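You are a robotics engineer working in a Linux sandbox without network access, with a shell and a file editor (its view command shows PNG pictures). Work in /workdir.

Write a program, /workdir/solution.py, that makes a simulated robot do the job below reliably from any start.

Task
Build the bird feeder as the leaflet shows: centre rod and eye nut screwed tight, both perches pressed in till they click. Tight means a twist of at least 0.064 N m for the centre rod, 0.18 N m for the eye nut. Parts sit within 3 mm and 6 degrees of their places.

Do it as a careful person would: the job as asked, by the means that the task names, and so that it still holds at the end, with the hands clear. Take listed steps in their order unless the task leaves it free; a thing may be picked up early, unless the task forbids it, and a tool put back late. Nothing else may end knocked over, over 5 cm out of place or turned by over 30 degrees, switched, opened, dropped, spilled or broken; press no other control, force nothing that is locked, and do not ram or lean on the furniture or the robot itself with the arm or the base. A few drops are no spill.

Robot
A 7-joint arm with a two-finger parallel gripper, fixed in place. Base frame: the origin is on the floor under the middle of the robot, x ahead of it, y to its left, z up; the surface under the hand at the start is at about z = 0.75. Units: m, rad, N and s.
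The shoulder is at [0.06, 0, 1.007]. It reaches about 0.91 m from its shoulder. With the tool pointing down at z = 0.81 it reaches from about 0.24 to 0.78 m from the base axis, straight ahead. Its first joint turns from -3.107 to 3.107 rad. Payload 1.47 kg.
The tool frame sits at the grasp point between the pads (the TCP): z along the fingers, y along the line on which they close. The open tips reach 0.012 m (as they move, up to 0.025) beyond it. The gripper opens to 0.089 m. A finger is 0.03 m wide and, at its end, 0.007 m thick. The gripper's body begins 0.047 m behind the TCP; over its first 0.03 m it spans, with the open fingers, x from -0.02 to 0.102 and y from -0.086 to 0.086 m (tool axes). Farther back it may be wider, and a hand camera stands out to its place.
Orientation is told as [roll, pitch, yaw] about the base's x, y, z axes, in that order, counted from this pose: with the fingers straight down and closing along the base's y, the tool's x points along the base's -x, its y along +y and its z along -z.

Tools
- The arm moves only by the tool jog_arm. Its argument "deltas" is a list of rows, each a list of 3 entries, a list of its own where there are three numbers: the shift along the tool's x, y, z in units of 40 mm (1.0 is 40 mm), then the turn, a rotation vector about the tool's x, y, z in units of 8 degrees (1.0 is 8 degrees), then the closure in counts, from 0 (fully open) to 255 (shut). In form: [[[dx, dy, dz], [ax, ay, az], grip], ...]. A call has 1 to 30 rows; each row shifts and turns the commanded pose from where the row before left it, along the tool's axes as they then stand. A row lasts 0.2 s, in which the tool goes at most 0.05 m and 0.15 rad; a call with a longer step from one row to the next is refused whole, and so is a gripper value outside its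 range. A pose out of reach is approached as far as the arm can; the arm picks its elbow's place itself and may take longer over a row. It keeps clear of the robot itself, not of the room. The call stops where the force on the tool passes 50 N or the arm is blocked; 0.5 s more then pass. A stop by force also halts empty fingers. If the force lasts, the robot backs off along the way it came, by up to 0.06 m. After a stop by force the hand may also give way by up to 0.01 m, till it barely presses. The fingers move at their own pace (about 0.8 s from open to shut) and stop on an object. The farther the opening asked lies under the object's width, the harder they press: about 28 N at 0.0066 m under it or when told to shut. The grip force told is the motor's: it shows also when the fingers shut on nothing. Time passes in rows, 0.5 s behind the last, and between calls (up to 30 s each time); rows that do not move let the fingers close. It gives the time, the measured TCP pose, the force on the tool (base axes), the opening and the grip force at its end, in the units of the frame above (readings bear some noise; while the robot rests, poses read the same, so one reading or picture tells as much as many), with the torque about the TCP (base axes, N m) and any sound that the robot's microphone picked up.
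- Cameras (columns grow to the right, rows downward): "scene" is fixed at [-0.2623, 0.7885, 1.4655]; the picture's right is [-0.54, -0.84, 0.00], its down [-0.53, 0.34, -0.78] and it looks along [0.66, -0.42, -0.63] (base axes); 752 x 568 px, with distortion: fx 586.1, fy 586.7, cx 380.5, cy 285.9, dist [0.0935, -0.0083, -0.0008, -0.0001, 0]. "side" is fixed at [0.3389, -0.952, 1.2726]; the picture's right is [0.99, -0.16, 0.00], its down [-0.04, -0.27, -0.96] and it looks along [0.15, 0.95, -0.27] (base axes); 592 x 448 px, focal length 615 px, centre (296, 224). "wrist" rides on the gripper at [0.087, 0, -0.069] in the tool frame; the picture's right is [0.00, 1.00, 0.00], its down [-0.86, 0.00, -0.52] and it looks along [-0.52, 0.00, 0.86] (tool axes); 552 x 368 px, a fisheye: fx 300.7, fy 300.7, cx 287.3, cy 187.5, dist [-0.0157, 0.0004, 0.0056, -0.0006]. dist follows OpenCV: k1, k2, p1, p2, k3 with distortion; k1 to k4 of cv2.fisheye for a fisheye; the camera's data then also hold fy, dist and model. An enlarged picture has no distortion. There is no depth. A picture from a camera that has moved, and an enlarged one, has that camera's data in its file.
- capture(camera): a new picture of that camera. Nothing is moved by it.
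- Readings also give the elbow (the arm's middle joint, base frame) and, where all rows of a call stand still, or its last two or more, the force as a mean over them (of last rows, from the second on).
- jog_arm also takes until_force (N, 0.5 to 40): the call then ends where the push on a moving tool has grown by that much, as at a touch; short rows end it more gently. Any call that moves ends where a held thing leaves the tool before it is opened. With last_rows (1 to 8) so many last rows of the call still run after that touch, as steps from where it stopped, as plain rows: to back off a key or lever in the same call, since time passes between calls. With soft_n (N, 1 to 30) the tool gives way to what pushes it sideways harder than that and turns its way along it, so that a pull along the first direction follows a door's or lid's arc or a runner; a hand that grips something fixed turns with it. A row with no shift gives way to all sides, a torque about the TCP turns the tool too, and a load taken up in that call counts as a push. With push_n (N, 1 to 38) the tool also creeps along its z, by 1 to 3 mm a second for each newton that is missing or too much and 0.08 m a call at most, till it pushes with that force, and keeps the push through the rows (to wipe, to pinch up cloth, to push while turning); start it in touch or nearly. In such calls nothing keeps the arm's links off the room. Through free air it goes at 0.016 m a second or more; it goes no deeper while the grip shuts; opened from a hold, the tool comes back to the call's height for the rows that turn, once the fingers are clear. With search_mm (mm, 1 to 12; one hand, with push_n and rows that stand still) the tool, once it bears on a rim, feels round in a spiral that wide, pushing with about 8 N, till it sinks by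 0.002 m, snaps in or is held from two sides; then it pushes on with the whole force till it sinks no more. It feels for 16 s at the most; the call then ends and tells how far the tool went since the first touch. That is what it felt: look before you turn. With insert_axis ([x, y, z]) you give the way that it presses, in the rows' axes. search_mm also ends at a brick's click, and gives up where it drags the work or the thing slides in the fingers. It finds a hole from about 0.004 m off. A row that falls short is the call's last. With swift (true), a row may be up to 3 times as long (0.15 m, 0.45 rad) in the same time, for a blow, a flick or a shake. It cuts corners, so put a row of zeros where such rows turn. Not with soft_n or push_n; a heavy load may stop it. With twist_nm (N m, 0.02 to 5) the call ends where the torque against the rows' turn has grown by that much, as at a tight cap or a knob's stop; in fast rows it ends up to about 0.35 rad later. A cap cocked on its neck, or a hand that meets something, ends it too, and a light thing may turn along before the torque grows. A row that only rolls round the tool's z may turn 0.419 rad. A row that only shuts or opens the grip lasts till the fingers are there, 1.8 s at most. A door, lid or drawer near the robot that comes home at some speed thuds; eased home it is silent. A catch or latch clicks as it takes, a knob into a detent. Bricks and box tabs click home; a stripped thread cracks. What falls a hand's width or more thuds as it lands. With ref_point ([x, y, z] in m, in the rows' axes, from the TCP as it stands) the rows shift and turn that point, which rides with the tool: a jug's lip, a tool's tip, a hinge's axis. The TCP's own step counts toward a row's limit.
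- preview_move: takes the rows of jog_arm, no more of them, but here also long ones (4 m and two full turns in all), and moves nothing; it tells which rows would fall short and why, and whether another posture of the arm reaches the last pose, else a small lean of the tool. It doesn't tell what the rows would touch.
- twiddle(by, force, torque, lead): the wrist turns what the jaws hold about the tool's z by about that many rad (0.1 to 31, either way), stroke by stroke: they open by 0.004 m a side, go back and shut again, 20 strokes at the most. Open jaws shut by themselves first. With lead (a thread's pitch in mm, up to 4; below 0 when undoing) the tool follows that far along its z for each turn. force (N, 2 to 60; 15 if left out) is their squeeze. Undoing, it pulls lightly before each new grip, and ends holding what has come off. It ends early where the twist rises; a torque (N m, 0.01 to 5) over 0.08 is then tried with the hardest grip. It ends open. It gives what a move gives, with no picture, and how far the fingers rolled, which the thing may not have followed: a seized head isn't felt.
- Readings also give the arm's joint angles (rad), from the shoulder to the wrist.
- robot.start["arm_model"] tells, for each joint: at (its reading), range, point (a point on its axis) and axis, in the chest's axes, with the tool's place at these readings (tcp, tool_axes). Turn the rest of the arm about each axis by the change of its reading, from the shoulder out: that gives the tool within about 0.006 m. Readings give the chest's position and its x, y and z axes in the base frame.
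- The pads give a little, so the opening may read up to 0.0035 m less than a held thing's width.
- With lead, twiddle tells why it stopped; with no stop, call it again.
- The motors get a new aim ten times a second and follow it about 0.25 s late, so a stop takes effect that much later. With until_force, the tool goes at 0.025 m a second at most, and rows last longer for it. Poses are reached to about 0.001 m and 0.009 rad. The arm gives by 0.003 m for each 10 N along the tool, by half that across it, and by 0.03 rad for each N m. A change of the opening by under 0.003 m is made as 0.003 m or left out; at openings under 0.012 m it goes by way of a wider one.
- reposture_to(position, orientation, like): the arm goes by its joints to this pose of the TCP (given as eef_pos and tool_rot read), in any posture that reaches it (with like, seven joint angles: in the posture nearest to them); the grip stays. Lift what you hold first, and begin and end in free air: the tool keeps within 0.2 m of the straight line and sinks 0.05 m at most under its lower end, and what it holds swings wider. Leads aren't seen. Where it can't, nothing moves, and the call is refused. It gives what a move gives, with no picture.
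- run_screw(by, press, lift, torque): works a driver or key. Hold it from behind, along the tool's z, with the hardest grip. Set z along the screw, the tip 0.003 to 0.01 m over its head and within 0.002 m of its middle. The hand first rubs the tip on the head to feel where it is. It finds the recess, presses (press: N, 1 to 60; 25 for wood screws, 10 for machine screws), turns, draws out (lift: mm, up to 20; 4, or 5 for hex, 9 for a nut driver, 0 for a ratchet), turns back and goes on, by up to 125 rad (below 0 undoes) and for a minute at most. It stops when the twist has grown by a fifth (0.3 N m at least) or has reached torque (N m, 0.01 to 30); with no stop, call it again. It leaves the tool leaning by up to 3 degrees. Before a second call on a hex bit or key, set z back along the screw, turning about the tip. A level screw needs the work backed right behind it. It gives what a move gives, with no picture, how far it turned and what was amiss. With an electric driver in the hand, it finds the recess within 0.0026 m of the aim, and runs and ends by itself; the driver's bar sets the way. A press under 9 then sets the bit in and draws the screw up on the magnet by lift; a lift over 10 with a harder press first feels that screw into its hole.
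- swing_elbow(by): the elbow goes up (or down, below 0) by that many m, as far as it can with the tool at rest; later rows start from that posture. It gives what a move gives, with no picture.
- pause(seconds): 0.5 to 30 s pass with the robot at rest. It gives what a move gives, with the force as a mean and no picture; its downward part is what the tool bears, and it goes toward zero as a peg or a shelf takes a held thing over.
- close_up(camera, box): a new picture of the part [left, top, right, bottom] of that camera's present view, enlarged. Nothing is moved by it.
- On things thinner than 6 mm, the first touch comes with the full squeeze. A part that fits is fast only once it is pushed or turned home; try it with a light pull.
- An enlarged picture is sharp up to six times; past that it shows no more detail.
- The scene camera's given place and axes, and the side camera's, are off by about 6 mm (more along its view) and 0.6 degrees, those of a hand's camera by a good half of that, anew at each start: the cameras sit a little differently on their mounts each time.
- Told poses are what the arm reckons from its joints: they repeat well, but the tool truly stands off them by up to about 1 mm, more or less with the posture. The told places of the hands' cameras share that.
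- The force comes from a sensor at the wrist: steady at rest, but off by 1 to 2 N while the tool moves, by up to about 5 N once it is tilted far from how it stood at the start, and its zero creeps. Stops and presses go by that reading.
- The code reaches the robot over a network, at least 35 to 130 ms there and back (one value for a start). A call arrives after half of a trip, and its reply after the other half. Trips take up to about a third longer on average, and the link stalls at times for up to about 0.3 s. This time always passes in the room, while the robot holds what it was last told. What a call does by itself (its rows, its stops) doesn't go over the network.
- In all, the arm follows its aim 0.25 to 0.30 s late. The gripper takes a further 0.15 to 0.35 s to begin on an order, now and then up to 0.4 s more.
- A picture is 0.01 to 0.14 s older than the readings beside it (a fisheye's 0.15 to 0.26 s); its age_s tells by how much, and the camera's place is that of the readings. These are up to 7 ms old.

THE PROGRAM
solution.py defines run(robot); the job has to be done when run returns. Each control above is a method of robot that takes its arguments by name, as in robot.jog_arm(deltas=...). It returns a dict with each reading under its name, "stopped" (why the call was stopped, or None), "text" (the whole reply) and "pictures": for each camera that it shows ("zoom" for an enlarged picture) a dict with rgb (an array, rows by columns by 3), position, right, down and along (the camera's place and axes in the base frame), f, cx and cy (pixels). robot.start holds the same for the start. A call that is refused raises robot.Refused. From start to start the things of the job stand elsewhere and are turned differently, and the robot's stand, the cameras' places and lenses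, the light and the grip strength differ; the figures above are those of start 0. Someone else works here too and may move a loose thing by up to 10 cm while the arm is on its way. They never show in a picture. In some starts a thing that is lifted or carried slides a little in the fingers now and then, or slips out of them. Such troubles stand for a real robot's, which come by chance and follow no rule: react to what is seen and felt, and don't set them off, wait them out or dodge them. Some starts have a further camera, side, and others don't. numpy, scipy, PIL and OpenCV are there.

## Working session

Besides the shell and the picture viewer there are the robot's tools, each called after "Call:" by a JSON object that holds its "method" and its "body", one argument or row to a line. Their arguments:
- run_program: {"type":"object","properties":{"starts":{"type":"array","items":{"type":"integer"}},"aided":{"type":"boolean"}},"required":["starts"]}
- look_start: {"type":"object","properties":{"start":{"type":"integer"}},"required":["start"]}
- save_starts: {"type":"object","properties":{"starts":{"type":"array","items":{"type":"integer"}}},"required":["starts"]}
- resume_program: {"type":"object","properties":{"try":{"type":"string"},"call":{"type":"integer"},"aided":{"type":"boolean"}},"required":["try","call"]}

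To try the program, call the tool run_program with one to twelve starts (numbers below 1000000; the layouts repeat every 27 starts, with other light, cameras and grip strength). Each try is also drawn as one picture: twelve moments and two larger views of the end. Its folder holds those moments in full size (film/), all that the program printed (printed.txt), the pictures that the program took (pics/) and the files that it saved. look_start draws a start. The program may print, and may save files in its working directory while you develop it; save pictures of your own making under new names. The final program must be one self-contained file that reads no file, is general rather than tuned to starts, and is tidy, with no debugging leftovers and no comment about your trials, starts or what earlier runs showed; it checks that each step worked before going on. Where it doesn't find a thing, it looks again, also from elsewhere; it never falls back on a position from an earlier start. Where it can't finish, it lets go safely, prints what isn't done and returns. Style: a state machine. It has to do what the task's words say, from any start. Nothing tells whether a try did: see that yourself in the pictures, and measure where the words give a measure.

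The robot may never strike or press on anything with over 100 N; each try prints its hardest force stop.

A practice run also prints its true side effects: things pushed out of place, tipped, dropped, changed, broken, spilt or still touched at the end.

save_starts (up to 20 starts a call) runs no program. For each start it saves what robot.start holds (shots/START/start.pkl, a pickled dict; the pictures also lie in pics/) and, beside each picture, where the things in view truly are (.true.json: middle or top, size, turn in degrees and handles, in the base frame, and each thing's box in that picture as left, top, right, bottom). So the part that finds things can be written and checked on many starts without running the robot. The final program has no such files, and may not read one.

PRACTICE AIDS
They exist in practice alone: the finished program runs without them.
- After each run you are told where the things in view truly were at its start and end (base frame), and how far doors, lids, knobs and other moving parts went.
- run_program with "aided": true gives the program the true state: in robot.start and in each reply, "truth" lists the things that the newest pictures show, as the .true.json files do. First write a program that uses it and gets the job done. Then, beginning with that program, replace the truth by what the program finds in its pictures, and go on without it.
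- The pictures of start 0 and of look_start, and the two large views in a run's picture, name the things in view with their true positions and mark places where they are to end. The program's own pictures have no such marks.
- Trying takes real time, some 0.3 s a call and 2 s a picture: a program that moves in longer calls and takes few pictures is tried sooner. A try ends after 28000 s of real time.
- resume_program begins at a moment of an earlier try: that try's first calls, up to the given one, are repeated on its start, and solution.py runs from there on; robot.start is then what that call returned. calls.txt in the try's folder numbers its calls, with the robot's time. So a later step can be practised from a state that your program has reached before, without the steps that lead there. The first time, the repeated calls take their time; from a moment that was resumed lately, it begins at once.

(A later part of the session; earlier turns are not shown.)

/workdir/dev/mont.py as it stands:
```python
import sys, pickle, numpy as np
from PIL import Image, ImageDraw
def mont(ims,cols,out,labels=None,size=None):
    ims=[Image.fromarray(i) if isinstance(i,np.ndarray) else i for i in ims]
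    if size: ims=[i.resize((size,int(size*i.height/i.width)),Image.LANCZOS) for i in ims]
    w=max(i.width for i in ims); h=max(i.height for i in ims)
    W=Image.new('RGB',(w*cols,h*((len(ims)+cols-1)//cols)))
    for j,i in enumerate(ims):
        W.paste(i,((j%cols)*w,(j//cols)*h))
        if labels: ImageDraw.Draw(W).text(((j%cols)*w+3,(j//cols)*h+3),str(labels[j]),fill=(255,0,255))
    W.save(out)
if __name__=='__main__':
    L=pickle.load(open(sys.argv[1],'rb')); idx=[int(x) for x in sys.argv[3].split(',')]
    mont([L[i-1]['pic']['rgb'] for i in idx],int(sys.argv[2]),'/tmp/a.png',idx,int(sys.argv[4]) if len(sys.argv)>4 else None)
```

```bash
cd /workdir/dev; sed -n 380,760p src/i_build.py
```

```text
        pads = inverse(held) @ PADS
        still = fit(part.shape, tool @ held, self.views, (1, 0.6, 1, 0.3, 0.7, 0.3), others, pads)
        moves = [shift(sunk * down) for sunk in (0, 11, 22)]
        if self.plan.grip.spare:
            point = apply(held, self.plan.grip.point)
            axis = Y * np.sign(np.cross(apply(held, part.shape.centre) - point, down)[1])
            moves += [about(point, axis * swing) for swing in rad([15, 30, 45, 65, 85])]
        slid = [fit(part.shape, tool @ move @ held, self.views, (7, 0.6, 7, 0.3, 8, 0.3), others, pads)
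                for move in moves]
        gains = [(support(seen) - support(still)) / (still.length + 1) for seen in slid]
        far = max(gains) > 0.03
        seen = slid[np.argmax(gains)] if far else still
        slide = difference(tool @ PADS, seen.pose @ pads) * (far, 0, far, 0, 1, 0)
        trace("in hand", still.share, seen.share, still.length, np.array(gains), deg6(slide), true_at(self, tool @ held))
        if far: show(self.views, part.shape, seen.pose, others)
        return slide * (seen.share > 0.45)

    def allow_for(self, slide):
        """Takes over so much of a slide as is more than the cameras' doubt."""
        slide = slide * np.repeat([np.linalg.norm(slide[:3]) > 2.5, abs(slide[4]) > rad(1.2)], 3)
        self.pilot.held = PADS @ motion(slide) @ inverse(PADS) @ self.pilot.held

    def line_up(self):
        """Looks at the floor, and whether the part has slid in the fingers."""
        part, bench, arm = self.part, self.bench, self.arm
        arm.trim()
        if np.linalg.norm(self.target[:2, 3]) < 100:
            self.see_floor([self.eyes.close(apply(bench.board, FLOOR.corners), 5)],
                           [*bench.things(part, FLOOR, BOARD), (part.shape, arm.pose @ self.pilot.held)])
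        slide = self.slide_seen()
        if self.measures < 2 and np.linalg.norm(slide * (1, 1, 1, 0, 100, 0)) > 2.5:
            return self.measure
        if not self.plan.final:
            return self.set_down
        if part.kind in (GABLE, TROUGH, CUP):
            return self.tilt_in
        return self.slide_in if part.kind is PANE else self.lower

    def measure(self):
        """Sees how the part lies in the fingers now; before it is put in, it is held up to the fixed cameras."""
        self.measures += 1
        if self.plan.final:
            self.eyes.show_to_room()
        self.allow_for(self.slide_seen())
        slid = np.dot(apart(self.pilot.held, inverse(self.plan.grip.pose)), (1, 60)) > 8
        if slid or self.misses and not self.plan.final:
            self.adopt(self.planner.mended(self.part, self.plan, self.pilot.held))
            trace("NOTE mended", self.plan.final, self.target[:3, 3])
        return self.carry

    # ---- putting it in ----

    def state(self, tag):
        trace(tag, self.height(), deg6(difference(self.bench.board @ shift(self.target[:3, 3]), self.arm.pose @ self.pilot.held @ inverse(self.target) @ shift(self.target[:3, 3]))),
              self.arm.force, self.arm.gap, (self.arm.reply["stopped"] or "")[:20])

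    def guide(self, poses, force, step=4.0):
        """Takes the held part through poses on the board. Says whether it met less than this force."""
        return not self.arm.follow([self.tool_for(pose) for pose in poses], step, 0.04, until_force=force)

    def tilt_in(self):
        """Sets one corner into its slot, slides it against the walls, and rights the part on the way down."""
        part, target = self.part, self.target
        across = (1, 0) if self.misses % 2 == 0 else (0.8, 0.6)
        half, tilt, inside = {GABLE: ((6, 30), (8, 3.5), (2.6, 3.5)),
                              TROUGH: ((62, 3), (2, 12), (3.5, 2.2)),
                              CUP: np.outer((17, 8, 3.2), across)}[part.kind]
        inside = np.multiply(inside, (1, 1.35, 0.7)[self.misses % 3])
        hand = apply(inverse(self.bench.board), self.tool_for(target)[:3, 3])
        sides = np.where(np.abs(target[:2, 3]) > 1, np.sign(target[:2, 3]), np.copysign(1, hand[:2])) * np.sign(half)
        corner = target[:3, 3] + np.append(sides * half, part.rim)
        lean = np.cross(Z, np.append(sides * rad(tilt), 0))

        def pose(inward, depth, share):
            return shift(-np.append(sides * inward, depth)) @ about(corner, share * lean) @ raised(target, part.rim)

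        self.guide([pose(inside, -6, 1)], 6, step=8)
        for stage, force in (((inside, 2, 1), 6), ((-1.3, 2.8, 1), 10), ((-1, 3.8, 0), 10)):
            self.guide([pose(*stage)], force)
            self.state("stage")
        self.guide([raised(target, 2), raised(target, -0.5)], 6)
        self.state("down")
        if part.rim - 4 < self.height() < part.rim + 2 and part.kind is not TROUGH:
            self.arm.feel_for_hole(3)
            self.state("felt")
        if 1.5 < self.height() < part.rim - 2.5:
            self.arm.follow([raised(self.arm.aim, -self.height() - 2)], step=4, until_force=12)
            self.state("down")
        if self.height() > part.rim - 4:
            raise Setback("it does not go in")
        return self.release

    def slide_in(self):
        """Centres a pane lengthwise, and hooks its ends into their grooves from the low side of the gables' slope."""
        target, lying = self.target, self.arm.pose @ self.pilot.held
        seen = fit(PANE.shape, lying, self.views[:1], (2, 0.6, 2, 0.3, 0.7, 0.3), (), inverse(self.pilot.held) @ PADS)
        trace("lengthwise", seen.share, deg6(difference(lying, seen.pose)))
        self.pilot.held = self.pilot.held @ shift(difference(lying, seen.pose)[:3] * X * (seen.share > 0.7))
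        side = np.sign(target[1, 3])
        end = np.copysign(1, apply(inverse(self.bench.board), self.tool_for(target)[:3, 3])[0])
        higher = (0, 1, -1)[self.misses % 3]

        def pose(along, first, second):
            first, second = (np.array([x * 53.5, side * out, GROOVE_LIP - target[2, 3] + up + higher])
                             for x, (out, up) in ((end, first), (-end, second)))
            tilt = turn(np.cross(end * X, unit(first - second)))
            foot = target[:3, 3]
            return shift(foot + first + end * along * X) @ tilt @ shift(-foot - end * 53.5 * X) @ target

        for stage in ((-1.5, (3, 5), (3, 13)), (-1.5, (3, 0.6), (3, 8.6)), (-1.5, (-1.4, 0.6), (-1, 8.6)),
                      (-1.5, (-0.8, -3), (-0.8, 5)), (1.4, (0, -3), (3, 5)), (1.4, (0, -3.5), (3, 0.6)),
                      (1.4, (0, -3.5), (-1.5, 0.6)), (1.2, (0, -5), (-1.1, -4)), (0, (0, -9), (0, -9))):
            if not self.guide([pose(*stage)], 4):
                self.state(str(stage))
                raise Setback("it does not go in")
        self.guide([raised(target, -1)], 5)
        self.state("down")
        if self.height() > 9:
            raise Setback("it does not go in")
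        return self.release

    def lower(self):
        """Lowers a part straight, and feels for the way where it meets a rim."""
        part, arm = self.part, self.arm
        for twist in rad([0, 0.5, -1, 1.5, -2]):
            arm.follow([raised(arm.aim, -self.height() - 1.5)], step=4, until_force=5)
            self.state("down")
            if self.height() < 3:
                return self.centre_grip if part.twist else self.release
            if self.height() > part.rim + 3:
                break
            arm.follow([about(apply(arm.aim @ self.pilot.held, (0, 0, 0)), twist * Z) @ arm.aim])
            arm.feel_for_hole(3)
            self.state("felt")
        raise Setback("it does not go in")

    def centre_grip(self):
        """Takes a new grip on a part that stands on its thread, if it has slid off the axis of the hand."""
        arm = self.arm
        tool = arm.aim @ self.pilot.held @ self.plan.grip.pose
        self.bench.note(self.part, arm.pose @ self.pilot.held)
        self.pilot.load = None
        if np.dot(apart(arm.aim, tool), (1, 40)) > 2:
            arm.set_gap(self.plan.take.opening)
            arm.move(tool, step=3)
            arm.set_gap(0)
            self.pilot.held = inverse(self.plan.grip.pose)
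        return self.screw

    def twist_on(self, angle, **options):
        """Turns the held part on its thread. Says whether the twist stopped it."""
        arm = self.arm
        stopped = arm.follow([arm.aim @ shift(0, 0, share * angle / (2 * np.pi)) @ turn(Z * share * angle)
                              for share in (0.5, 1)], swing=0.2, **options)
        self.bench.note(self.part, arm.pose @ self.pilot.held)
        return stopped

    def grip_anew(self):
        """Lets go, takes the wrist half a turn back, and grips again at the height that the thread has reached."""
        arm = self.arm
        arm.set_gap(20 if self.part.kind is ROD else 44)
        self.slack = arm.twist
        back = raised(arm.aim, max(-self.height() - self.part.release - 1, 0))
        arm.move(*[back @ turn(-Z * np.pi * share) for share in (0.5, 1)], swing=0.4)
        arm.set_gap(0)
        if not self.grips_it():
            raise Setback("the fingers did not get it")

    def screw(self):
        """Turns the part by half turns, with a new grip after each, till it resists."""
        while self.strokes < 36:
            self.strokes += 1
            if self.arm.joints[6] > 1.0:
                self.grip_anew()
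            stopped = self.twist_on(min(1.5 - self.arm.joints[6], np.pi), twist_nm=0.04 + 0.35 * self.part.twist)
            if stopped or self.strokes < 3: self.state(f"stroke {self.strokes} {self.arm.joints[6]} {self.arm.reply['moment']}")
            if stopped:
                return self.tighten
        self.strokes = 0
        raise Setback("it does not come tight")

    def tighten(self):
        """Turns on in small steps till the twist is well over what is asked."""
        part, arm = self.part, self.arm
        log = []
        for step in range(30):
            if arm.joints[6] > 2.4:
                self.grip_anew()
            self.twist_on(0.1)
            first = self.slack - arm.twist
            arm.rest(1)
            lasting = self.slack - arm.twist
            log.append((round(first * 100), round(lasting * 100)))
            if lasting > 1.25 * part.twist + 0.01 or first > 2 * part.twist + 0.01:
                trace("twist", self.slack, log)
                self.tell(f"tight at {max(first, lasting):.2f} N m")
                part.place = shift(part.place[:3, 3]) @ turn(Z * heading(part.pose[:3, 0]))
                return self.release
            if step > 1 and first < 0.035 + 0.1 * part.twist:
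                break
        trace("NOTE not tight yet", self.slack, log)
        return self.screw

    def let_go(self, opening):
        self.arm.set_gap(opening)
        self.pilot.load = None
        self.arm.rise(30, backed)

    def release(self):
        part = self.part
        part.pose, part.fast = raised(part.place, part.release * (part.kind is PERCH)), part.kind is not PERCH
        self.let_go(self.plan.put.opening)
        return self.press if part.kind is PERCH else self.check

    def press(self):
        """Presses a perch into its clips with the tips of the shut fingers, harder each time, till it clicks."""
        part, arm = self.part, self.arm
        tool = self.planner.touch(part, ON_PERCH)
        self.pilot.open_to(0)
        self.pilot.travel(raised(tool, 18))
        arm.trim()
        for force in (12, 20, 28, 35, 40):
            way = [raised(tool, 8), raised(tool, -3 - 0.6 * force)]
            if not arm.follow(way[force > 12:], step=1.5, until_force=force):
                raise Setback("it is not in its clips")
            height = (arm.pose - tool)[2, 3]
            trace("press", force, height, deg6(difference(tool, arm.pose)), arm.force, arm.snapped)
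            if height < 1.6 and (arm.snapped or force == 40):
                self.tell("it has clicked" if arm.snapped else "it is pressed home")
                arm.snapped, part.fast, part.pose = False, True, part.place
                arm.rise(30)
                self.pilot.open_to(WIDE_OPEN)
                return self.check
        raise Setback("it does not click")

    def check(self):
        """Looks, from more sides if need be, whether the part sits in its place."""
        part, bench, self.views = self.part, self.bench, []
        centre = apply(bench.board @ part.place, part.shape.centre)
        inward = heading(bench.board[:3, :3] @ -part.place[:3, 3]) if part.place[:2, 3].any() else heading(centre)
        for veer, slant in rad([(-40, 45), (40, 45), (0, 10), (100, 35)]):
            views = self.eyes.look_at(centre, part.shape, inward + veer, slant, 30)
            if views and not self.views:
                self.see_floor([self.eyes.close(apply(bench.board, FLOOR.corners), 5)], bench.things(FLOOR, BOARD))
                views += self.eyes.from_the_room(apply(bench.board @ part.place, part.shape.corners))
            self.views += views
            others = [*bench.things(part, FLOOR), (FLOOR, raised(bench.board, -1))]
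            seen = self.fit_in_seat(part, bench.board @ part.place, (1, 1, 5, part.sway, 3, 1), others)
            bench.note(part, seen.pose)
            trace("check", len(self.views), seen.share, seen.length, deg6(difference(part.place @ shift(part.shape.centre), part.pose @ shift(part.shape.centre))), true_at(self, bench.board @ part.place))
            if seen.share > 0.55 and seen.length > 30 and part.sits():
                show(self.views, part.shape, seen.pose, others)
                if part.kind is CUP:
                    bench.note(part, self.right_way_round(seen.pose))
                part.fitted = part.sits()
                break
        if not part.fitted:
            raise Setback("it does not sit in its place")
        part.pose = part.place
        return self.check_walls if part.kind is PANE else self.choose

    def lean(self, wall):
        """How far the newest pictures show the eaves of a gable wall to stand out."""
        pose = self.bench.pose(wall)
        seen = fit(wall.shape, pose, self.views, (0.5, 0.5, 0.5, 0.5, 4, 0.5), self.bench.things(wall))
        return -apply(inverse(pose) @ seen.pose, 85 * Z)[0] * (seen.share > 0.45)

    def check_walls(self):
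        """A wall that leans out a little is pushed back; where it leans further, a pane has to be put in anew."""
        part, bench = self.part, self.bench
        leans = {wall: self.lean(wall) for wall in bench.parts if wall.kind is GABLE}
        trace("walls", [round(float(lean), 1) for lean in leans.values()])
        self.wall = max(leans, key=leans.get)
        if leans[self.wall] < 1.8 or leans[self.wall] < 3 and self.pushes:
            return self.choose
        part.fitted = False
        if leans[self.wall] < 3.9 and self.pushes < 2:
            return self.right_wall
        for other in bench.parts:
            if other.kind is PANE and other.fitted and not other.doubted:
                seen = self.look_in_seat(other)
                if seen is None or PANE.error(seen, bench.pose(other))[1] > rad(2.5):
                    part.fitted, other.fitted, other.fast, other.doubted = True, False, False, True
                    return self.choose
        part.fast = False
        raise Setback("the walls lean apart")

    def right_wall(self):
        """Pushes a wall that a pane has tipped outwards upright again, with the side of the shut fingers."""
        arm, tool = self.arm, self.planner.touch(self.wall, BEHIND_WALL)
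        inward = self.bench.pose(self.wall)[:3, 0]
        start = shift(-14 * inward) @ tool
        self.pushes += 1
        self.pilot.open_to(0)
        self.pilot.travel(raised(start, 35))
        arm.trim()
        if arm.follow([start], step=4, until_force=3):
            raise Setback("the fingers met something")
        arm.follow([shift(0.6 * self.pushes * inward) @ tool], step=1.5, until_force=2 + 2 * self.pushes)
        trace("NOTE righted", deg6(difference(tool, arm.pose)), arm.force, arm.reply["stopped"])
        arm.move(start, step=5)
        arm.rise(35)
        return self.check

    # ---- trouble, and the end ----

    def recover(self):
        """Gets the hand clear after a setback, and picks the step to go on with."""
        arm, pilot, part = self.arm, self.pilot, self.part
        if self.holding():
            self.misses += 1
            arm.rise(np.clip(part.rim + 15 - self.height(), 5, 160))
            if self.misses % 3 == 0 and not part.near(part.pose, part.rack):
                self.turn_back()
                return self.carry
            return self.measure
        if pilot.load is not None:
            self.bench.note(part, self.bench.laid_flat(part.kind, arm.pose @ pilot.held))
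            self.trouble = Lost(self.trouble)
        self.let_go(max(arm.gap, self.plan.take.opening if self.plan else WIDE_OPEN))
        if part is None:
            return self.find_board
        return self.search if part.pose is None or isinstance(self.trouble, Lost) else self.locate

    def turn_back(self):
        """Changes the plan, so that the part goes back to where it was taken from, and counts the move as failed."""
        self.part.fumbled.append(self.plan.grip.pose)
        self.part.visited.append(apply(self.plan.settled, self.part.shape.centre))
        self.adopt(self.plan._replace(put=self.plan.take, settled=self.plan.take.pose, final=False))

    def give_up(self):
        """Puts back what is in the fingers, and lets go."""
        trace("GIVE UP")
        if self.holding():
            with contextlib.suppress(*self.TROUBLES):
                self.arm.rise(40)
                self.turn_back()
                self.carry()
            with contextlib.suppress(*self.TROUBLES):
                self.arm.follow([raised(self.arm.aim, -self.height() - 8)], step=3, until_force=3)
        with contextlib.suppress(*self.TROUBLES):
            self.let_go(max(self.arm.gap, self.plan.take.opening if self.plan else WIDE_OPEN))
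        self.tell("given up")
        return self.report

    def inspect(self):
        """Has a last look at the feeder from above, and goes back to a part that has left its place."""
        bench, views = self.bench, []
        for azimuth in rad([60, 120]):
            if self.eyes.go_to_see(apply(bench.board, 50 * Z), 380, heading(bench.board[:3, 0]) + azimuth, rad(25)):
                views.append(self.eyes.close(apply(bench.board, ball(50 * Z, 150)), 0))
        self.see_floor(views, bench.things(FLOOR, BOARD))
        for part in bench.parts:
            seen = fit(part.shape, bench.pose(part), views, (1, 1, 1, 1, 1, 1), bench.things(part, FLOOR))
            trace("inspect", part.name, seen.share, seen.length)
            if seen.length > 40 and seen.share < 0.3 and not part.doubted:
                part.fitted, part.doubted = False, True
        return self.report if all(part.fitted for part in bench.parts) else self.choose

    def report(self):
        missing = [part.name for part in self.bench.parts if not part.fitted]
        print(f"Not done: {', '.join(missing)}." if missing else "The bird feeder is built.")


def run(robot):
    builder = Builder(robot)
    builder.work(builder.find_board)
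```

```bash
cd /workdir/runs/048_start8122; sed -n 1,12p trace.txt | cut -c1-260; echo ...; awk 'NR>95' trace.txt | cut -c1-230 | head -200
```

```text
    [0] t=0 find_board 
    [0] t=0 calibrate 
    shares [0.95, 0.92, 0.94, 0.94, 0.95]
    [15] t=22 touch_floor 
    shares [0.95, 0.92, 0.94, 0.94, 0.95]
    calibrated 0.14 [402.64 316.58 761.58] [-2.06  3.08  8.61 -0.08  0.82 -1.01]
    [22] t=37 survey 
    racks [0.53, 0.4]
    room [ 559.7 -532.3 1425.5] 0.97 528.63 [-0.07 -0.59 -4.33  0.27 -0.11 -0.91]
    leaflet [  3.66 205.    -8.59]
    find roof [716.04 214.23 790.66] 1810.38 1.00 0.79
    find seed wedge [ 35.75 448.38 782.33] 388.43 1.18 0.75
...
    [242] t=458 line_up first gable wall
    floor 0.92 358.02 [-0.07 -0.11  0.06 -0.    0.02 -0.  ]
    in hand 0.62 0.62 286.00 [-0.   -0.02 -0.16] [ 0.    0.    0.    0.    0.74 -0.  ] 
    [246] t=460 tilt_in first gable wall
    stage 13.61 [-1.48 -3.26 14.22 -3.46  7.99  0.14] [-0.9 -0.8  3.8] 12.00 
    stage 13.43 [ 0.64 -0.23 14.12 -3.98  8.27  0.21] [-3.1 -1.3  4.8] 12.00 
    stage 12.88 [ 1.72  1.44 12.89  0.    0.1   0.22] [-3.  -2.2  9.5] 12.00 
    down 12.83 [ 0.78  1.07 12.83  0.18 -0.02  0.22] [ 0.2 -0.4  0.9] 12.00 stopped in row 3: th
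    felt 0.93 [ 1.8   0.72  0.93  0.18  0.61 -1.62] [-0.73 -0.22  6.71] 12.00 stopped in row 3: it
    [252] t=474 release first gable wall
    [254] t=477 check first gable wall
    floor 0.90 288.55 [ 1.69 -0.22 -0.07  0.02 -0.04  0.  ]
    check 2 0.63 469.00 [-0.76 -0.71  0.72  0.15  0.29 -0.31] 
    [260] t=486 choose first gable wall
    [260] t=486 locate second gable wall
    seen at 0.50 0.57 [-0.    0.61  1.97  0.21 -0.44  0.59]
    moved [ 0.14  0.83  0.6   0.01  0.05 -0.42] 
    [270] t=503 take second gable wall
    plan 0.40 True False 12 [ 0 18 80] [ 0.  0. -1.] 0.00 [ 0. -0.  1.] [ 0. -0.  1.]
    hover 0.58 [ 0.87  2.5   0.14 -0.13 -0.2   0.25]
    gap 12.00 [-0.37 -0.4   0.63] [-0.3  -0.25  0.26 -0.32  0.02 -0.02] None
    [276] t=514 lift second gable wall
    in hand 0.76 0.76 379.80 [-0.   -0.09 -0.22] [-0.   -0.    0.    0.    0.07 -0.  ] 
    [280] t=517 carry second gable wall
    [283] t=523 line_up second gable wall
    floor 0.49 271.51 [-0.96 -1.2  -0.11 -0.01  0.01  0.14]
    floor 0.87 302.90 [-1.    2.98 -0.28 -0.01  0.04  0.03]
    in hand 0.43 0.66 325.78 [ 0.21  0.   -0.02] [ 5.71 -0.   -0.11  0.    0.57 -0.  ] 
    [287] t=524 measure second gable wall
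    in hand 0.40 0.71 378.40 [0.33 0.13 0.05] [ 7.52 -0.   -0.39 -0.    0.58 -0.  ] 
    [292] t=530 carry second gable wall
    [295] t=536 line_up second gable wall
    floor 0.94 273.63 [-0.37 -0.15  0.19  0.   -0.   -0.03]
    in hand 0.65 0.65 304.83 [ 0.01 -0.06 -0.19] [-0.   -0.    0.    0.    0.57 -0.  ] 
    [299] t=537 tilt_in second gable wall
    stage 12.36 [ 2.43 -3.57 13.   -3.76 -7.96 -0.2 ] [-0.5 -0.3 -0.5] 12.00 
    stage 10.81 [ 1.41 -0.26 11.58 -4.02 -8.69 -0.5 ] [ 1.7 -3.5  1.3] 12.00 
    stage 8.15 [ 0.11  0.72  8.16  0.16 -0.47 -0.58] [ 0.6 -2.2  1. ] 12.40 
    down 1.67 [ 0.7   0.44  1.67  0.05 -0.3  -0.58] [ 1.2 -1.5  3.9] 12.00 
    down 0.37 [ 0.64  0.94  0.38  0.05 -0.3  -0.58] [-0.4 -4.   8.2] 12.00 
    [305] t=545 release second gable wall
    [307] t=549 check second gable wall
    floor 0.91 219.82 [ 1.79 -0.16  0.07 -0.02  0.03  0.04]
    check 2 0.67 508.00 [-0.55 -1.22 -0.03  0.15 -0.11  0.36] 
    [312] t=553 choose second gable wall
    [312] t=553 locate first pane
    seen at 0.17 0.46 [-0.74  2.77  6.6  -1.27  0.84 -0.03]
    moved [ 0.69  3.64  6.61 -1.27  0.85 -0.25] 
    [318] t=564 take first pane
    plan 0.71 True False 3 [28  0 40] [ 0.  0. -1.] 0.00 [0.01 0.03 1.  ] [ 0. -0.  1.]
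    hover 0.79 [ 0.83  2.05 -0.03 -0.06  0.06 -0.11]
    gap 3.70 [0.41 1.28 0.44] [-0.87  1.48 -0.22 -0.41  0.18  0.28] None
    [324] t=572 lift first pane
    in hand 0.34 0.70 174.98 [0.14 0.37 0.22] [10.24 -0.   13.74 -0.   -1.63 -0.  ] 
    NOTE put back
    [331] t=581 locate first pane
    seen at 0.23 0.26 [ 0.67 -1.58 -4.86 -0.87 -1.02  0.13]
    SETBACK it is not where it was
    [337] t=592 recover first pane
    [339] t=594 search first pane
    find first pane [259.33 589.72 777.23] 286.76 0.30 0.79
    close [(389, 0.45, 0.72), (364, 0.42, 0.72), (319, 0.43, 0.62)]
    [365] t=648 locate first pane
    close [(399, 0.49, 0.68), (363, 0.45, 0.68), (347, 0.46, 0.64)]
    moved [-0.46  0.37  0.07 -0.22 -0.22 -0.78] 
    [375] t=669 take first pane
    plan 27.63 False True 60 [18.   1.1 30. ] [-0.5  -0.87  0.  ] 0.00 [ 0.01  1.   -0.01] [0. 1. 0.]
    hover 0.88 [-1.25 -1.13 -0.97  0.13  0.12  0.03]
    gap 3.20 [4.81 5.94 2.84] [ 2.23  8.58 -7.29 -1.5   0.01 -0.63] None
    SETBACK the fingers did not get it
    [383] t=709 recover first pane
    [385] t=713 locate first pane
    close [(400, 0.54, 0.62), (292, 0.44, 0.55), (205, 0.5, 0.34)]
    moved [  1.23  -1.54 -21.85  -1.61  -2.05   1.04] 
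    [397] t=736 take first pane
    [397] t=736 shove first pane
    NOTE shove [ 52.75 -15.56  -0.12] [ 0.  0. -1.] [-361.42   98.06   15.96]
    SETBACK the fingers met something
    [404] t=767 recover first pane
    [406] t=771 locate first pane
    close [(611, 0.76, 0.67), (559, 0.69, 0.67), (309, 0.52, 0.5)]
    moved [-0.57  1.17 -1.4   0.62 -0.5  -1.2 ] 
    [418] t=794 take first pane
    [418] t=794 shove first pane
    NOTE shove [54.98 -1.38 -0.07] [ 0.  0. -1.] [-362.15   77.89   14.66]
    shoved [ 0.3 -0.4  0.4] stopped in row 7: the force on the tool changed by as much as was asked; the commanded pose now lies on the row's line, as far along as the tool got
    [429] t=832 locate first pane
    close [(565, 0.75, 0.63), (516, 0.69, 0.62), (217, 0.53, 0.34)]
    moved [-1.64  0.04 -0.97  0.1   2.46  0.38] 
    [441] t=856 take first pane
    plan 36.25 False True 60 [36.   1.1 30. ] [-0.71 -0.71  0.  ] 0.00 [0.01 1.   0.01] [-0.  1. -0.]
    hover 0.90 [-1.33 -0.67 -0.59  0.26  0.    0.03]
    heard: thud
    gap 3.70 [7.02 9.17 3.26] [ 0.86  9.56 -5.69 -0.94 -0.04 -1.3 ] None
    SETBACK the fingers did not get it
    [449] t=883 recover first pane
    [451] t=887 locate first pane
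    close [(429, 0.56, 0.64), (350, 0.51, 0.58), (322, 0.57, 0.47)]
    moved [   0.56   -0.25   31.77 -179.26   -1.38   -1.97] 
    SETBACK it has moved
    [460] t=907 recover first pane
    [462] t=913 locate first pane
    close [(520, 0.73, 0.59), (473, 0.66, 0.6), (325, 0.53, 0.51)]
    moved [  -0.98    0.19   59.97 -179.97   -1.06    0.47] 
    [471] t=929 take first pane
    plan 26.62 False True 60 [ 0.   1.1 30. ] [-0. -1.  0.] 0.00 [-0.01  1.    0.01] [-0.  1. -0.]
    hover 0.92 [ 0.55  0.72 -0.23 -0.15  0.21 -0.07]
    gap 3.90 [7.25 7.25 3.67] [  2.22 -10.59  -6.05   1.88  -0.2   -0.64] None
    SETBACK the fingers did not get it
    [479] t=952 recover first pane
    [481] t=956 locate first pane
    close [(437, 0.63, 0.58), (283, 0.43, 0.55), (257, 0.38, 0.56)]
    moved [   6.11   -0.21  -25.85    7.26    0.33 -179.56] 
    [490] t=973 take first pane
    plan 26.88 False True 60 [ 0.   1.1 30. ] [-0. -1.  0.] 0.00 [ 0.    1.   -0.01] [0. 1. 0.]
    hover 0.92 [-0.41  1.2  -0.45 -0.36  0.05  0.32]
    gap 3.20 [4.8  7.21 2.74] [ 0.69 -9.62 -6.01  1.75 -0.28 -0.44] None
    SETBACK the fingers did not get it
    [497] t=1002 recover first pane
    [499] t=1006 locate first pane
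    close [(394, 0.51, 0.65), (271, 0.39, 0.58), (228, 0.38, 0.5)]
    moved [ -3.12   0.22 -22.95  -0.28   3.83   0.09] 
    [508] t=1022 take first pane
    plan 26.18 False True 60 [36.   1.1 30. ] [-0. -1.  0.] 0.00 [ 0.    1.   -0.02] [0. 1. 0.]
    hover 0.85 [-1.4   0.74 -0.59 -0.47  0.11  0.04]
    gap 3.20 [4.18 6.67 2.92] [ 1.1  -8.81 -5.82  1.52 -0.4   0.37] None
    SETBACK the fingers did not get it
    [515] t=1053 recover first pane
    [517] t=1057 locate first pane
    close [(512, 0.68, 0.63), (292, 0.36, 0.68), (234, 0.44, 0.44)]
    moved [   4.16    0.55   31.05    0.05 -174.04   -0.24] 
    SETBACK it has moved
    [526] t=1073 recover first pane
    [528] t=1080 locate first pane
    close [(528, 0.74, 0.6), (500, 0.69, 0.6), (175, 0.35, 0.42)]
    moved [  -1.03    0.46   59.66 -179.12    1.38   -0.4 ] 
    [538] t=1096 take first pane
    plan 17.36 False True 60 [18.   1.1 30. ] [ 0.87 -0.5   0.  ] 0.00 [-0.01  1.   -0.03] [-0.99 -0.11  0.  ]
    hover 0.85 [-0.35  0.13 -1.24 -0.09 -0.04 -0.08]
    SETBACK the fingers met something
    [544] t=1125 recover first pane
    [546] t=1128 locate first pane
    close [(514, 0.73, 0.59), (513, 0.73, 0.58), (284, 0.42, 0.57)]
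    moved [ 0.35  0.72 -0.15  0.18 -0.02 -0.43] 
    [555] t=1143 take first pane
    plan 19.40 False True 60 [18  0 30] [0.87 0.5  0.  ] 0.00 [-0.   -1.    0.03] [-0.99  0.11 -0.  ]
    hover 0.86 [-0.46  0.41 -0.91 -0.09 -0.07 -0.18]
    SETBACK the fingers met something
    [561] t=1170 recover first pane
    [563] t=1173 locate first pane
    close [(573, 0.74, 0.65), (572, 0.74, 0.65), (239, 0.53, 0.38)]
    moved [-0.06  0.02 -0.2  -0.75 -0.17 -0.44] 
    [572] t=1189 take first pane
    plan 23.21 False True 60 [18.   1.1 30. ] [ 0.87 -0.5   0.  ] 0.00 [ 0.    1.   -0.02] [-0.99 -0.11  0.  ]
    hover 0.89 [-0.42  0.9  -0.18 -0.05  0.08 -0.38]
    SETBACK the fingers met something
    [578] t=1209 recover first pane
    [580] t=1212 locate first pane
    close [(561, 0.75, 0.63), (560, 0.75, 0.62), (207, 0.46, 0.37)]
    moved [ 0.21 -0.35  0.25  0.04  0.07 -0.12] 
    [589] t=1228 take first pane
    plan 24.67 False True 60 [18.   1.1 30. ] [ 0.87 -0.5   0.  ] 0.00 [ 0.01  1.   -0.02] [-0.99 -0.11  0.  ]
    hover 0.89 [-0.67  0.68 -0.92 -0.    0.16 -0.31]
    SETBACK the fingers met something
    [595] t=1248 recover first pane
    [597] t=1251 locate first pane
    close [(544, 0.75, 0.61), (543, 0.75, 0.61), (362, 0.48, 0.63)]
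    moved [-0.07 -0.36 -0.21 -0.39  0.07 -0.17] 
    [606] t=1267 take first pane
    plan 23.08 False True 60 [18  0 30] [0.87 0.5  0.  ] 0.00 [ 0.01 -1.    0.01] [-0.99  0.11 -0.  ]
    hover 0.90 [-0.6   0.93 -0.7   0.01  0.22 -0.23]
    SETBACK the fingers met something
    [612] t=1288 recover first pane
    [614] t=1291 locate first pane
    close [(576, 0.75, 0.64), (575, 0.75, 0.64), (231, 0.52, 0.37)]
    moved [ 0.08  0.51 -0.01  0.41 -0.2   0.22] 
    [623] t=1307 take first pane
    plan 28.99 False True 60 [18.   1.1 30. ] [ 0.87 -0.5   0.  ] 0.00 [ 0.    1.   -0.02] [-0.99 -0.11  0.  ]
    hover 0.89 [-0.67  0.84 -0.65 -0.02  0.13 -0.44]
    SETBACK the fingers met something
    [631] t=1330 recover first pane
    [633] t=1332 locate first pane
    close [(565, 0.74, 0.64), (564, 0.74, 0.64), (236, 0.51, 0.39)]
    moved [-0.09  0.02  0.14 -0.06  0.07 -0.02] 
    [642] t=1348 take first pane
    SETBACK it does not come to its place
    [642] t=1348 give_up first pane
    GIVE UP
    [644] t=1354 report first pane
    end 1354.40
```

```bash
cd /workdir/runs/048_start8122; sed -n 12,96p trace.txt | cut -c1-200; head -24 calls.txt | cut -c1-200
```

```text
    find seed wedge [ 35.75 448.38 782.33] 388.43 1.18 0.75
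    find first seed cup [576.   368.38 781.24] 366.75 1.34 0.64
    find second seed cup [506.28 -74.97 766.57] 210.76 0.57 0.78
    find eye nut [130.84 331.66 762.3 ] 184.89 0.65 0.70
    [42] t=64 choose 
    [42] t=64 locate centre rod
    seen at 0.70 0.70 [ 0.1  -0.2  -0.76  0.08  0.26  0.06]
    moved [-1.04  3.74 -0.02 -0.04  0.03 -0.06] 
    [51] t=109 take centre rod
    plan 0.00 True False 12 [ 0  0 80] [ 0.  0. -1.] 0.00 [-0. -0.  1.] [-0. -0.  1.]
    hover 0.71 [ 0.57 -0.13  0.07 -0.2   0.03  0.02]
    gap 11.50 [0.07 0.   0.14] [-0.34  0.71  0.06 -0.29 -0.04 -0.1 ] None
    [58] t=121 lift centre rod
    in hand 0.57 0.66 129.13 [ 0.11  0.02 -0.01] [ 3.96  0.    2.91  0.   -0.31 -0.  ] 
    [62] t=124 carry centre rod
    [66] t=131 line_up centre rod
    floor 0.93 397.80 [ 0.98 -0.92  0.09 -0.02 -0.01  0.  ]
    in hand 0.80 0.80 128.46 [-0.   -0.08 -0.08] [ 0.  -0.  -0.   0.  -0.2 -0. ] 
    [70] t=132 lower centre rod
    down -0.23 [-0.4   1.39 -0.22  0.01 -0.02  0.17] [-0.5  0.8  1.8] 11.50 
    [71] t=135 centre_grip centre rod
    [71] t=135 screw centre rod
    stroke 1 0.709 [0.0, -0.03, 0.01] -0.63 [  -1.07    0.92   -0.63   -0.33   -0.08 -179.87] [-1.7  2.9  1.1] 11.50 
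    stroke 2 1.499 [0.08, -0.04, 0.01] -0.73 [ -1.07   1.12  -0.72   0.24   0.06 134.65] [-1.7  2.2  0.8] 11.50 
    stroke 13 0.518 [-0.11, 0.01, -0.08] -6.13 [  -0.58    0.35   -6.13   -0.33   -0.21 -166.69] [-0.6  0.5  0.1] 11.50 stopped in row 12: t
    [119] t=252 tighten centre rod
    twist 0.00 [(10, 7), (12, 9), (16, 13)]
    [125] t=258 release centre rod
    [127] t=261 check centre rod
    floor 0.93 402.75 [ 0.6  -0.27  0.01 -0.03 -0.03 -0.08]
    check 2 0.78 236.59 [ 0.2  -0.37  0.58  0.39  0.1  -0.  ] 
    [134] t=274 choose centre rod
    [134] t=274 locate seed wedge
    close [(721, 1.14, 0.66), (705, 1.14, 0.71), (511, 0.97, 0.55)]
    moved [  5.06   0.13  -2.03  -6.26   2.74 178.41] 
    [143] t=291 take seed wedge
    plan 3.68 True False 36 [30.   0.   6.5] [-0.42  0.   -0.91] 0.00 [ 0. -0.  1.] [ 0. -0.  1.]
    hover 0.69 [-0.17  1.39 -0.02  0.25  0.13  0.11]
    gap 36.10 [-0.27  0.14  0.72] [-0.38 -0.25  0.17 -0.25 -0.16 -0.2 ] None
    [151] t=311 lift seed wedge
    in hand 0.58 0.58 165.04 [-0.08 -0.21 -0.32] [-0.   -0.    0.   -0.   -0.12 -0.  ] 
    [155] t=314 carry seed wedge
    [159] t=323 line_up seed wedge
    floor 0.92 468.23 [-1.05  3.09  0.16  0.06  0.   -0.1 ]
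    in hand 0.73 0.73 205.01 [ 0.01 -0.36 -0.52] [-0.   -0.    0.   -0.   -0.47 -0.  ] 
    [163] t=324 lower seed wedge
    down 99.80 [ 0.33 -1.32 99.8   0.33 -0.32 -0.14] [ 0.4 -0.2  1.2] 36.10 stopped in row 17: t
    felt 18.70 [-0.18 -2.05 18.7   0.27 -0.32 -0.23] [ 1.1  -1.5   0.62] 36.10 
    down 3.00 [ 0.06 -2.39  3.    0.27 -0.32 -0.35] [-0.4 -0.2 -0.1] 36.10 stopped in row 6: th
    felt -2.15 [-0.67 -2.55 -2.15 -0.09  0.03 -0.58] [-1.23 -1.01  6.49] 36.10 stopped in row 3: it
    down -1.40 [-0.45 -2.59 -1.4  -0.2  -0.09 -0.64] [ 0.1  0.4 -0.4] 36.10 
    [170] t=349 release seed wedge
    [172] t=352 check seed wedge
    floor 0.92 349.65 [-0.56 -2.73 -0.06 -0.02 -0.02  0.21]
    check 2 0.60 368.03 [ 0.1   0.08  0.03 -0.59  0.05 -0.19] 
    [179] t=367 choose seed wedge
    [179] t=367 locate first gable wall
    seen at 0.45 0.49 [-0.03 -5.37 -0.02 -0.99 -1.67 -1.1 ]
    SETBACK it is not where it was
    [187] t=382 recover first gable wall
    [189] t=385 search first gable wall
    find first gable wall [216.99 490.45 821.8 ] 747.33 0.52 0.71
    [199] t=401 locate first gable wall
    seen at 0.59 0.82 [ 2.25 -0.63 -0.2  -0.24 -1.32 -0.1 ]
    moved [ 1.92  0.37 -0.44 -0.21 -1.33  0.11] 
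    [206] t=415 take first gable wall
    plan 0.41 True False 12 [  0 -18  80] [ 0.  0. -1.] 0.00 [-0.01  0.01  1.  ] [-0.  0.  1.]
    hover 0.82 [-0.34  0.96 -0.52  0.19  0.22  0.11]
    gap 12.00 [-0.41 -0.31  0.37] [-0.52 -0.17  0.39 -0.26 -0.11  0.28] None
    [212] t=426 lift first gable wall
    in hand 0.43 0.70 295.76 [0.27 0.03 0.04] [-6.66 -0.    2.2   0.    0.81 -0.  ] 
    [216] t=429 carry first gable wall
    [219] t=436 line_up first gable wall
    floor 0.91 361.85 [-2.19 -0.98  0.39  0.    0.04  0.13]
    in hand 0.51 0.57 288.00 [ 0.05  0.02 -0.06] [ 0.96 -0.    1.98  0.    1.17 -0.  ] 
    [223] t=438 measure first gable wall
    in hand 0.66 0.66 286.17 [ 0.   -0.   -0.25] [ 0.    0.    0.   -0.    0.88 -0.  ] 
    [228] t=442 carry first gable wall
    [231] t=448 line_up first gable wall
    floor 0.89 379.03 [-0.19  0.19 -0.26  0.01  0.01 -0.02]
    in hand 0.59 0.70 284.00 [ 0.11  0.11 -0.12] [ 1.81 -0.    2.38  0.    0.44 -0.  ] 
    [235] t=449 measure first gable wall
    in hand 0.70 0.70 284.05 [-0.   -0.   -0.29] [ 0.   -0.    0.   -0.    0.93  0.  ] 
    [239] t=453 carry first gable wall
    [242] t=458 line_up first gable wall
1 2.3 s jog_arm
2 3.1 s jog_arm
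3 3.2 s close_up
4 6.9 s jog_arm
5 7.8 s jog_arm
6 7.9 s close_up
7 11.4 s jog_arm
8 12.2 s jog_arm
9 12.4 s close_up
10 16.5 s jog_arm
11 17.3 s jog_arm
12 17.4 s close_up
13 21.3 s jog_arm
14 22.1 s jog_arm
15 22.3 s close_up
16 24.8 s jog_arm
17 27.1 s jog_arm
18 28.1 s jog_arm
19 29.2 s jog_arm
20 33.5 s jog_arm
21 35.2 s jog_arm
22 37.3 s jog_arm
23 44.1 s jog_arm
24 45.6 s jog_arm
```

```bash
cd /workdir/runs; grep -h "calibrated" 04[1258]*/trace.txt 03[0-4]*/trace.txt | cut -c1-120; cat /workdir/dev/core.py; cat /workdir/dev/t3.py
```

```text
    calibrated 0.17 [439.44 353.15 762.52] [-0.6  -2.25 -8.85 -0.08  0.29 -0.05]
    calibrated 0.10 [473.85 389.64 762.4 ] [ 0.81 -3.16 -5.07  0.05 -0.57 -0.33]
    calibrated 0.08 [403.37 318.66 762.27] [-2.38  2.6   0.3   0.03 -0.32  0.02]
    calibrated 0.11 [332.64 389.51 761.79] [-1.26  0.26  2.93 -0.13 -0.07 -0.15]
    calibrated 0.08 [332.17 458.85 761.46] [-0.14  0.84 -0.31  0.06  0.06  0.23]
    calibrated 0.08 [474.1  388.75 762.49] [-1.9  -2.06  2.9   0.02 -0.   -0.21]
    calibrated 0.09 [403.5  318.13 761.7 ] [ 0.53  3.44 -4.28 -0.07  0.34 -0.09]
    calibrated 0.08 [509.92  40.4  762.24] [ 4.1   2.53 -3.8   0.01 -0.05  0.03]
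    calibrated 0.08 [332.4  388.9  762.49] [ 3.51  3.76 -6.    0.03  0.33 -0.48]
    calibrated 0.09 [367.7  423.41 762.09] [-2.8   1.09 -8.23  0.14 -0.18  0.03]
    calibrated 0.06 [438.05 282.35 761.92] [-0.05  5.08 -3.13 -0.21  0.03  0.22]
    calibrated 0.11 [474.1  318.94 762.13] [-1.03  2.56  0.19 -0.    0.23  0.19]
    calibrated 0.11 [332.6  459.04 762.14] [-4.51 -3.69  0.85 -0.11 -0.02 -0.18]
    calibrated 0.13 [402.8  318.55 762.26] [ 1.22 -0.1   5.95  0.16 -0.09 -0.08]
    calibrated 0.13 [403.13 318.99 762.71] [-3.75  1.26  1.84 -0.02 -0.17 -0.04]
    calibrated 0.13 [459.82 -60.9  760.98] [-3.44  3.9   4.28  0.24  0.03 -0.13]
    calibrated 0.14 [403.03 389.6  762.51] [ 1.29 -0.57 -2.91  0.14 -0.28  0.04]
    calibrated 0.07 [460.29  -9.8  762.  ] [-2.19 -1.   -1.82  0.01 -0.03  0.33]
    calibrated 0.05 [403.18 317.98 762.13] [-1.13  2.68  0.36 -0.12 -0.17 -0.09]
    calibrated 0.09 [367.21 352.68 761.89] [-3.18  0.19  1.72 -0.04  0.08  0.47]
    calibrated 0.11 [438.28 354.01 762.44] [-0.51 -0.06  6.1  -0.07  0.04 -0.42]
    calibrated 0.07 [403.07 388.56 762.28] [ 1.07  1.15  2.69  0.22 -0.26 -0.12]
    calibrated 0.10 [474.84 318.72 762.9 ] [-0.49  3.25 -2.2   0.23 -0.07  0.25]
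    calibrated 0.09 [402.73 387.46 761.31] [-4.07  1.86  0.34  0.2   0.07 -0.04]
    calibrated 0.14 [460.2   -9.59 762.92] [-3.17  2.9   6.4  -0.04 -0.31 -0.15]
    calibrated 0.11 [368.08 353.91 762.6 ] [ 2.91 -1.06  2.52  0.05  0.02 -0.22]
    calibrated 0.14 [402.64 316.58 761.58] [-2.06  3.08  8.61 -0.08  0.82 -1.01]
    calibrated 0.08 [473.7  388.28 761.95] [ 1.25  1.54  1.82 -0.07 -0.38 -0.6 ]
    calibrated 0.11 [403.52 318.73 762.7 ] [-1.22  2.83  1.32 -0.12 -0.17  0.13]
    calibrated 0.08 [367.75 424.12 762.03] [-3.83  3.59 -0.62  0.32  0.22  0.27]
    calibrated 0.08 [460.15  -9.93 762.15] [ 1.09  3.53 -0.4   0.1   0.17  0.07]
    calibrated 0.08 [367.37 355.   761.95] [ 2.19 -0.66  0.42 -0.22 -0.21 -0.03]
    calibrated 0.06 [403.07 318.09 762.32] [ 4.91 -2.24 -3.97  0.16  0.   -0.02]
    calibrated 0.08 [510.04  39.76 762.18] [ 4.99  3.16  0.27 -0.18  0.03  0.16]
    calibrated 0.08 [438.54 354.08 762.33] [-2.03  0.11  4.48  0.18 -0.38  0.05]
    calibrated 0.08 [333.03 388.5  761.87] [-2.94 -1.48  1.61  0.18  0.44  0.09]
    calibrated 0.15 [473.78 389.49 761.69] [-2.35  1.25  2.66 -0.12  0.19  0.25]
    calibrated 0.07 [367.87 424.11 762.46] [-3.44  1.05  3.17  0.02  0.1  -0.1 ]
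    calibrated 0.11 [331.39 459.65 762.36] [ 1.11  3.87  2.56  0.21 -0.22  0.12]
    calibrated 0.13 [402.18 318.47 761.08] [ 1.78  2.91  5.16  0.01 -0.03  0.14]
    calibrated 0.39 [411.22 310.56 762.07] [ 1.82  2.4   7.04  0.02 -0.17  2.14]
    calibrated 0.07 [367.29 353.03 761.67] [-1.49  2.68  2.46  0.27 -0.44  0.01]
    calibrated 0.07 [402.22 388.58 762.21] [-0.71 -4.33 -5.64 -0.12 -0.13  0.01]
    calibrated 0.07 [474.16 388.1  761.68] [ 1.31 -1.61 -4.48 -0.06 -0.26 -0.4 ]
    calibrated 0.11 [403.08 318.18 761.78] [-0.7   0.09 -0.04  0.16  0.28 -0.04]
    calibrated 0.08 [437.92 283.31 761.87] [ 3.3  -0.88  5.21  0.37 -0.27  0.12]
    calibrated 0.09 [473.59 318.44 762.2 ] [ 2.86  3.08 10.66  0.63  0.13  0.11]
    calibrated 0.08 [402.78 318.02 762.24] [-0.34  0.79  1.48 -0.25  0.09  0.16]
    calibrated 0.08 [403.63 318.21 762.29] [-1.97 -1.58 -8.69 -0.11  0.08 -0.58]
    calibrated 0.08 [459.94 -59.91 762.2 ] [-0.37  0.59  3.66 -0.33 -0.11  0.13]
    calibrated 0.11 [402.77 318.34 762.22] [ 0.05  2.32  7.6  -0.02  0.16 -0.06]
    calibrated 0.10 [403.66 318.31 762.3 ] [-2.28 -1.8  -8.74 -0.16  0.13 -0.77]
    calibrated 0.09 [331.86 388.79 762.19] [-2.14  0.24 -1.99  0.15  0.   -0.51]
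    calibrated 0.08 [368.09 423.61 762.54] [-0.46  3.24  7.76 -0.17  0.24  0.12]
    calibrated 0.10 [460.45 -10.5  761.67] [-2.72  1.78  1.47 -0.03 -0.07  0.15]
    calibrated 0.09 [367.67 353.08 762.17] [-0.47 -0.95 -2.41 -0.02 -0.06  0.01]
    calibrated 0.11 [403.01 317.27 761.92] [ 1.63 -2.9  -1.56 -0.09 -0.04 -0.01]
    calibrated 0.08 [510.2   40.18 761.95] [-2.38 -0.42  0.88 -0.1  -0.47 -0.08]
    calibrated 0.09 [402.85 318.31 762.14] [ 0.09  2.14  7.56 -0.07  0.14  0.01]
import glob,os
_d=os.path.dirname(os.path.abspath(__file__))
for _f in sorted(glob.glob(_d+'/src/*.py')):
    exec(compile(open(_f).read(),_f,'exec'))
exec(open(_d+'/harness.py').read())
def trace(*a): print('   ',*a)
def show(*a): pass
def ck(run,call,st='*'): return load(open(sorted(glob.glob(f'/workdir/runs/{run}/ck_{call:04d}_{st}.bin'))[0],'rb').read())[0]
import pickle,json,time,sys
from mont import mont
np.set_printoptions(suppress=True,linewidth=160,precision=2)
def draw(view,items,others=(),k=1,im=None,col=(0,255,255)):
    im=cv2.resize(view.rgb,None,fx=k,fy=k,interpolation=cv2.INTER_CUBIC) if im is None else im
    for sh,T in items:
        pr=Probes(sh,T,view,others,2)
        for u in pr.pixels: cv2.circle(im,tuple(int(round(((a+0.5)*k-0.5)*8)) for a in u),7,col,-1,cv2.LINE_AA,3)
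    return im
def truth(i):
    T={}
    for f in glob.glob(f'/workdir/shots/{i%27}/pics/*.true.json'):
        for x in json.load(open(f))['things']: T[(x['name'],tuple(x['centre']))]=x
    return list(T.values())
def trueboard(i):
    t=truth(i); rod=[x for x in t if 'rod' in x['name']][0]; pe=[x for x in t if 'perch' in x['name']][0]
    B=turn(Z*rad(pe['yaw'])); B[:3,3]=np.array(rod['centre'])*1000-B[:3,:3]@[-175,-105,0]; B[2,3]=762; return B
def startof(i): return pickle.load(open(f'/workdir/shots/{i}/start.pkl','rb'))
def deg6(d): return (np.array(d)*[1,1,1,57.3,57.3,57.3]).round(2)
def pfit(fn,p,obs,psig=2.0,its=4,tsig=(3,3,3,.025,.025,.025)):
    """obs: list of (views, pose)"""
    from scipy.optimize import least_squares
    p=np.array(p,float); Ts=[o[1] for o in obs]; n=len(p)
    for it in range(its):
        data=[]; sh=fn(p); shs=[fn(p+0.01*e) for e in np.eye(n)]
        for k,(o,T) in enumerate(zip(obs,Ts)):
          for v in o[0]:
            pr=Probes(sh,T,v,(),14); of,w=pr.nearest([6,4,2,2,2,2,2,2][it]); eye=apply(inverse(T),v.eye); lines=sh.outline(eye)
            d=lines[:,1]-lines[:,0]; t=np.clip(((pr.points[:,None]-lines[:,0])*d).sum(2)/((d*d).sum(1)+1e-12),0,1)
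            idx=np.linalg.norm(lines[:,0]+t[...,None]*d-pr.points[:,None],axis=2).argmin(1); t=t[np.arange(len(idx)),idx][:,None]
            pts=lambda L_:L_[idx,0]*(1-t)+L_[idx,1]*t
            Jp=np.array([((v.project(apply(T,pts(s.outline(eye))))-pr.pixels)*pr.across).sum(1)/0.01 for s in shs]).T
            data.append((k,of,w,pr.slopes,Jp))
        def res(x):
            return np.concatenate([np.sqrt(w)*(o-J@x[n+6*k:n+6+6*k]-Jp@x[:n]) for (k,o,w,J,Jp) in data]+[x[:n]/psig,x[n:]/np.tile(tsig,len(obs))])
        x=least_squares(res,np.zeros(n+6*len(obs)),loss='cauchy',f_scale=[2,1.5,.7,.7,.7,.7,.7,.7][it]).x
        p=p+x[:n]; Ts=[T@motion(x[n+6*k:n+6+6*k]) for k,T in enumerate(Ts)]
    print(fn.__name__,p.round(2),np.median(abs(res(x))).round(2))
    return p,Ts
def picmap(run):
    """dev call number -> picture file (pictures that the program asked for)"""
    d=sorted(glob.glob(f'/workdir/runs/{run}*'))[0]
    calls=[int(l.split()[0]) for l in open(d+'/replies.txt') if l.split()[1] in ('close_up','capture')]
    fs=sorted((f for f in glob.glob(d+'/pics/*.png') if not os.path.basename(f).startswith('000')),key=lambda f:int(os.path.basename(f).split('_')[0]))
    assert len(fs)==len(calls),(len(fs),len(calls))
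    return dict(zip(calls,fs))
def pic(f):
    p=json.load(open(f[:-4]+'.json')); p['rgb']=cv2.imread(f)[...,::-1].copy(); return p
Plan.__new__.__defaults__=(None,)
from core import *
import subprocess,re
runs=sorted({l.split('/')[2] for l in subprocess.getoutput("grep ' room ' ../runs/0[2-4]*/trace.txt | awk '$4<0.9'").splitlines()})
for run in runs:
    try:
        f=sorted(glob.glob(f'/workdir/runs/{run}/ck_*_choose.bin'))[0]; call=int(f.split('ck_')[1][:4])
        b=ck(run,call,'choose'); pm=picmap(run)
        f0=sorted(glob.glob(f'/workdir/runs/{run}/ck_*_survey.bin'))[-1]; c0=int(f0.split('ck_')[1][:4]); b0=ck(run,c0,'survey')
    except Exception as e: print(run,'skip',repr(e)[:60]); continue
    for name,whole in b0.eyes.fixed.items():
        cs=[c for c in pm if c0<c<=call and 'zoom' in pm[c] and np.linalg.norm(np.array(pic(pm[c])['position'])*1000-whole.eye)<30]
        if not cs: continue
        c=cs[0]; p=pic(pm[c]); board=b.bench.board; b0.bench.board=board; others=b0.bench.things(FLOOR,BOARD)
        line=[l for l in open(f'/workdir/runs/{run}/replies.txt') if int(l.split()[0])<=c and 'eef_pos' in l][-1]
        g=lambda k:eval(re.search(k+r': (\[.*?\]|[^|]*)',line)[1])
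        b0.arm.reply={k:g(k) for k in('eef_pos','tool_rot','elbow','finger_gap')}
        v=View(p,np.eye(4),b0.arm.body()); out=[]
        t=time.time()
        for d in [0*X]+[10*s*a for a in (v.pose[:3,0],v.pose[:3,1]) for s in SIDES]:
            s=fit(FLOOR,shift(d)@board,[v],(14,14,10,.5,.5,.7),others); out.append((round(float(s.share),2),round(s.length)))
        print(run,name,out,round(time.time()-t,1))
```

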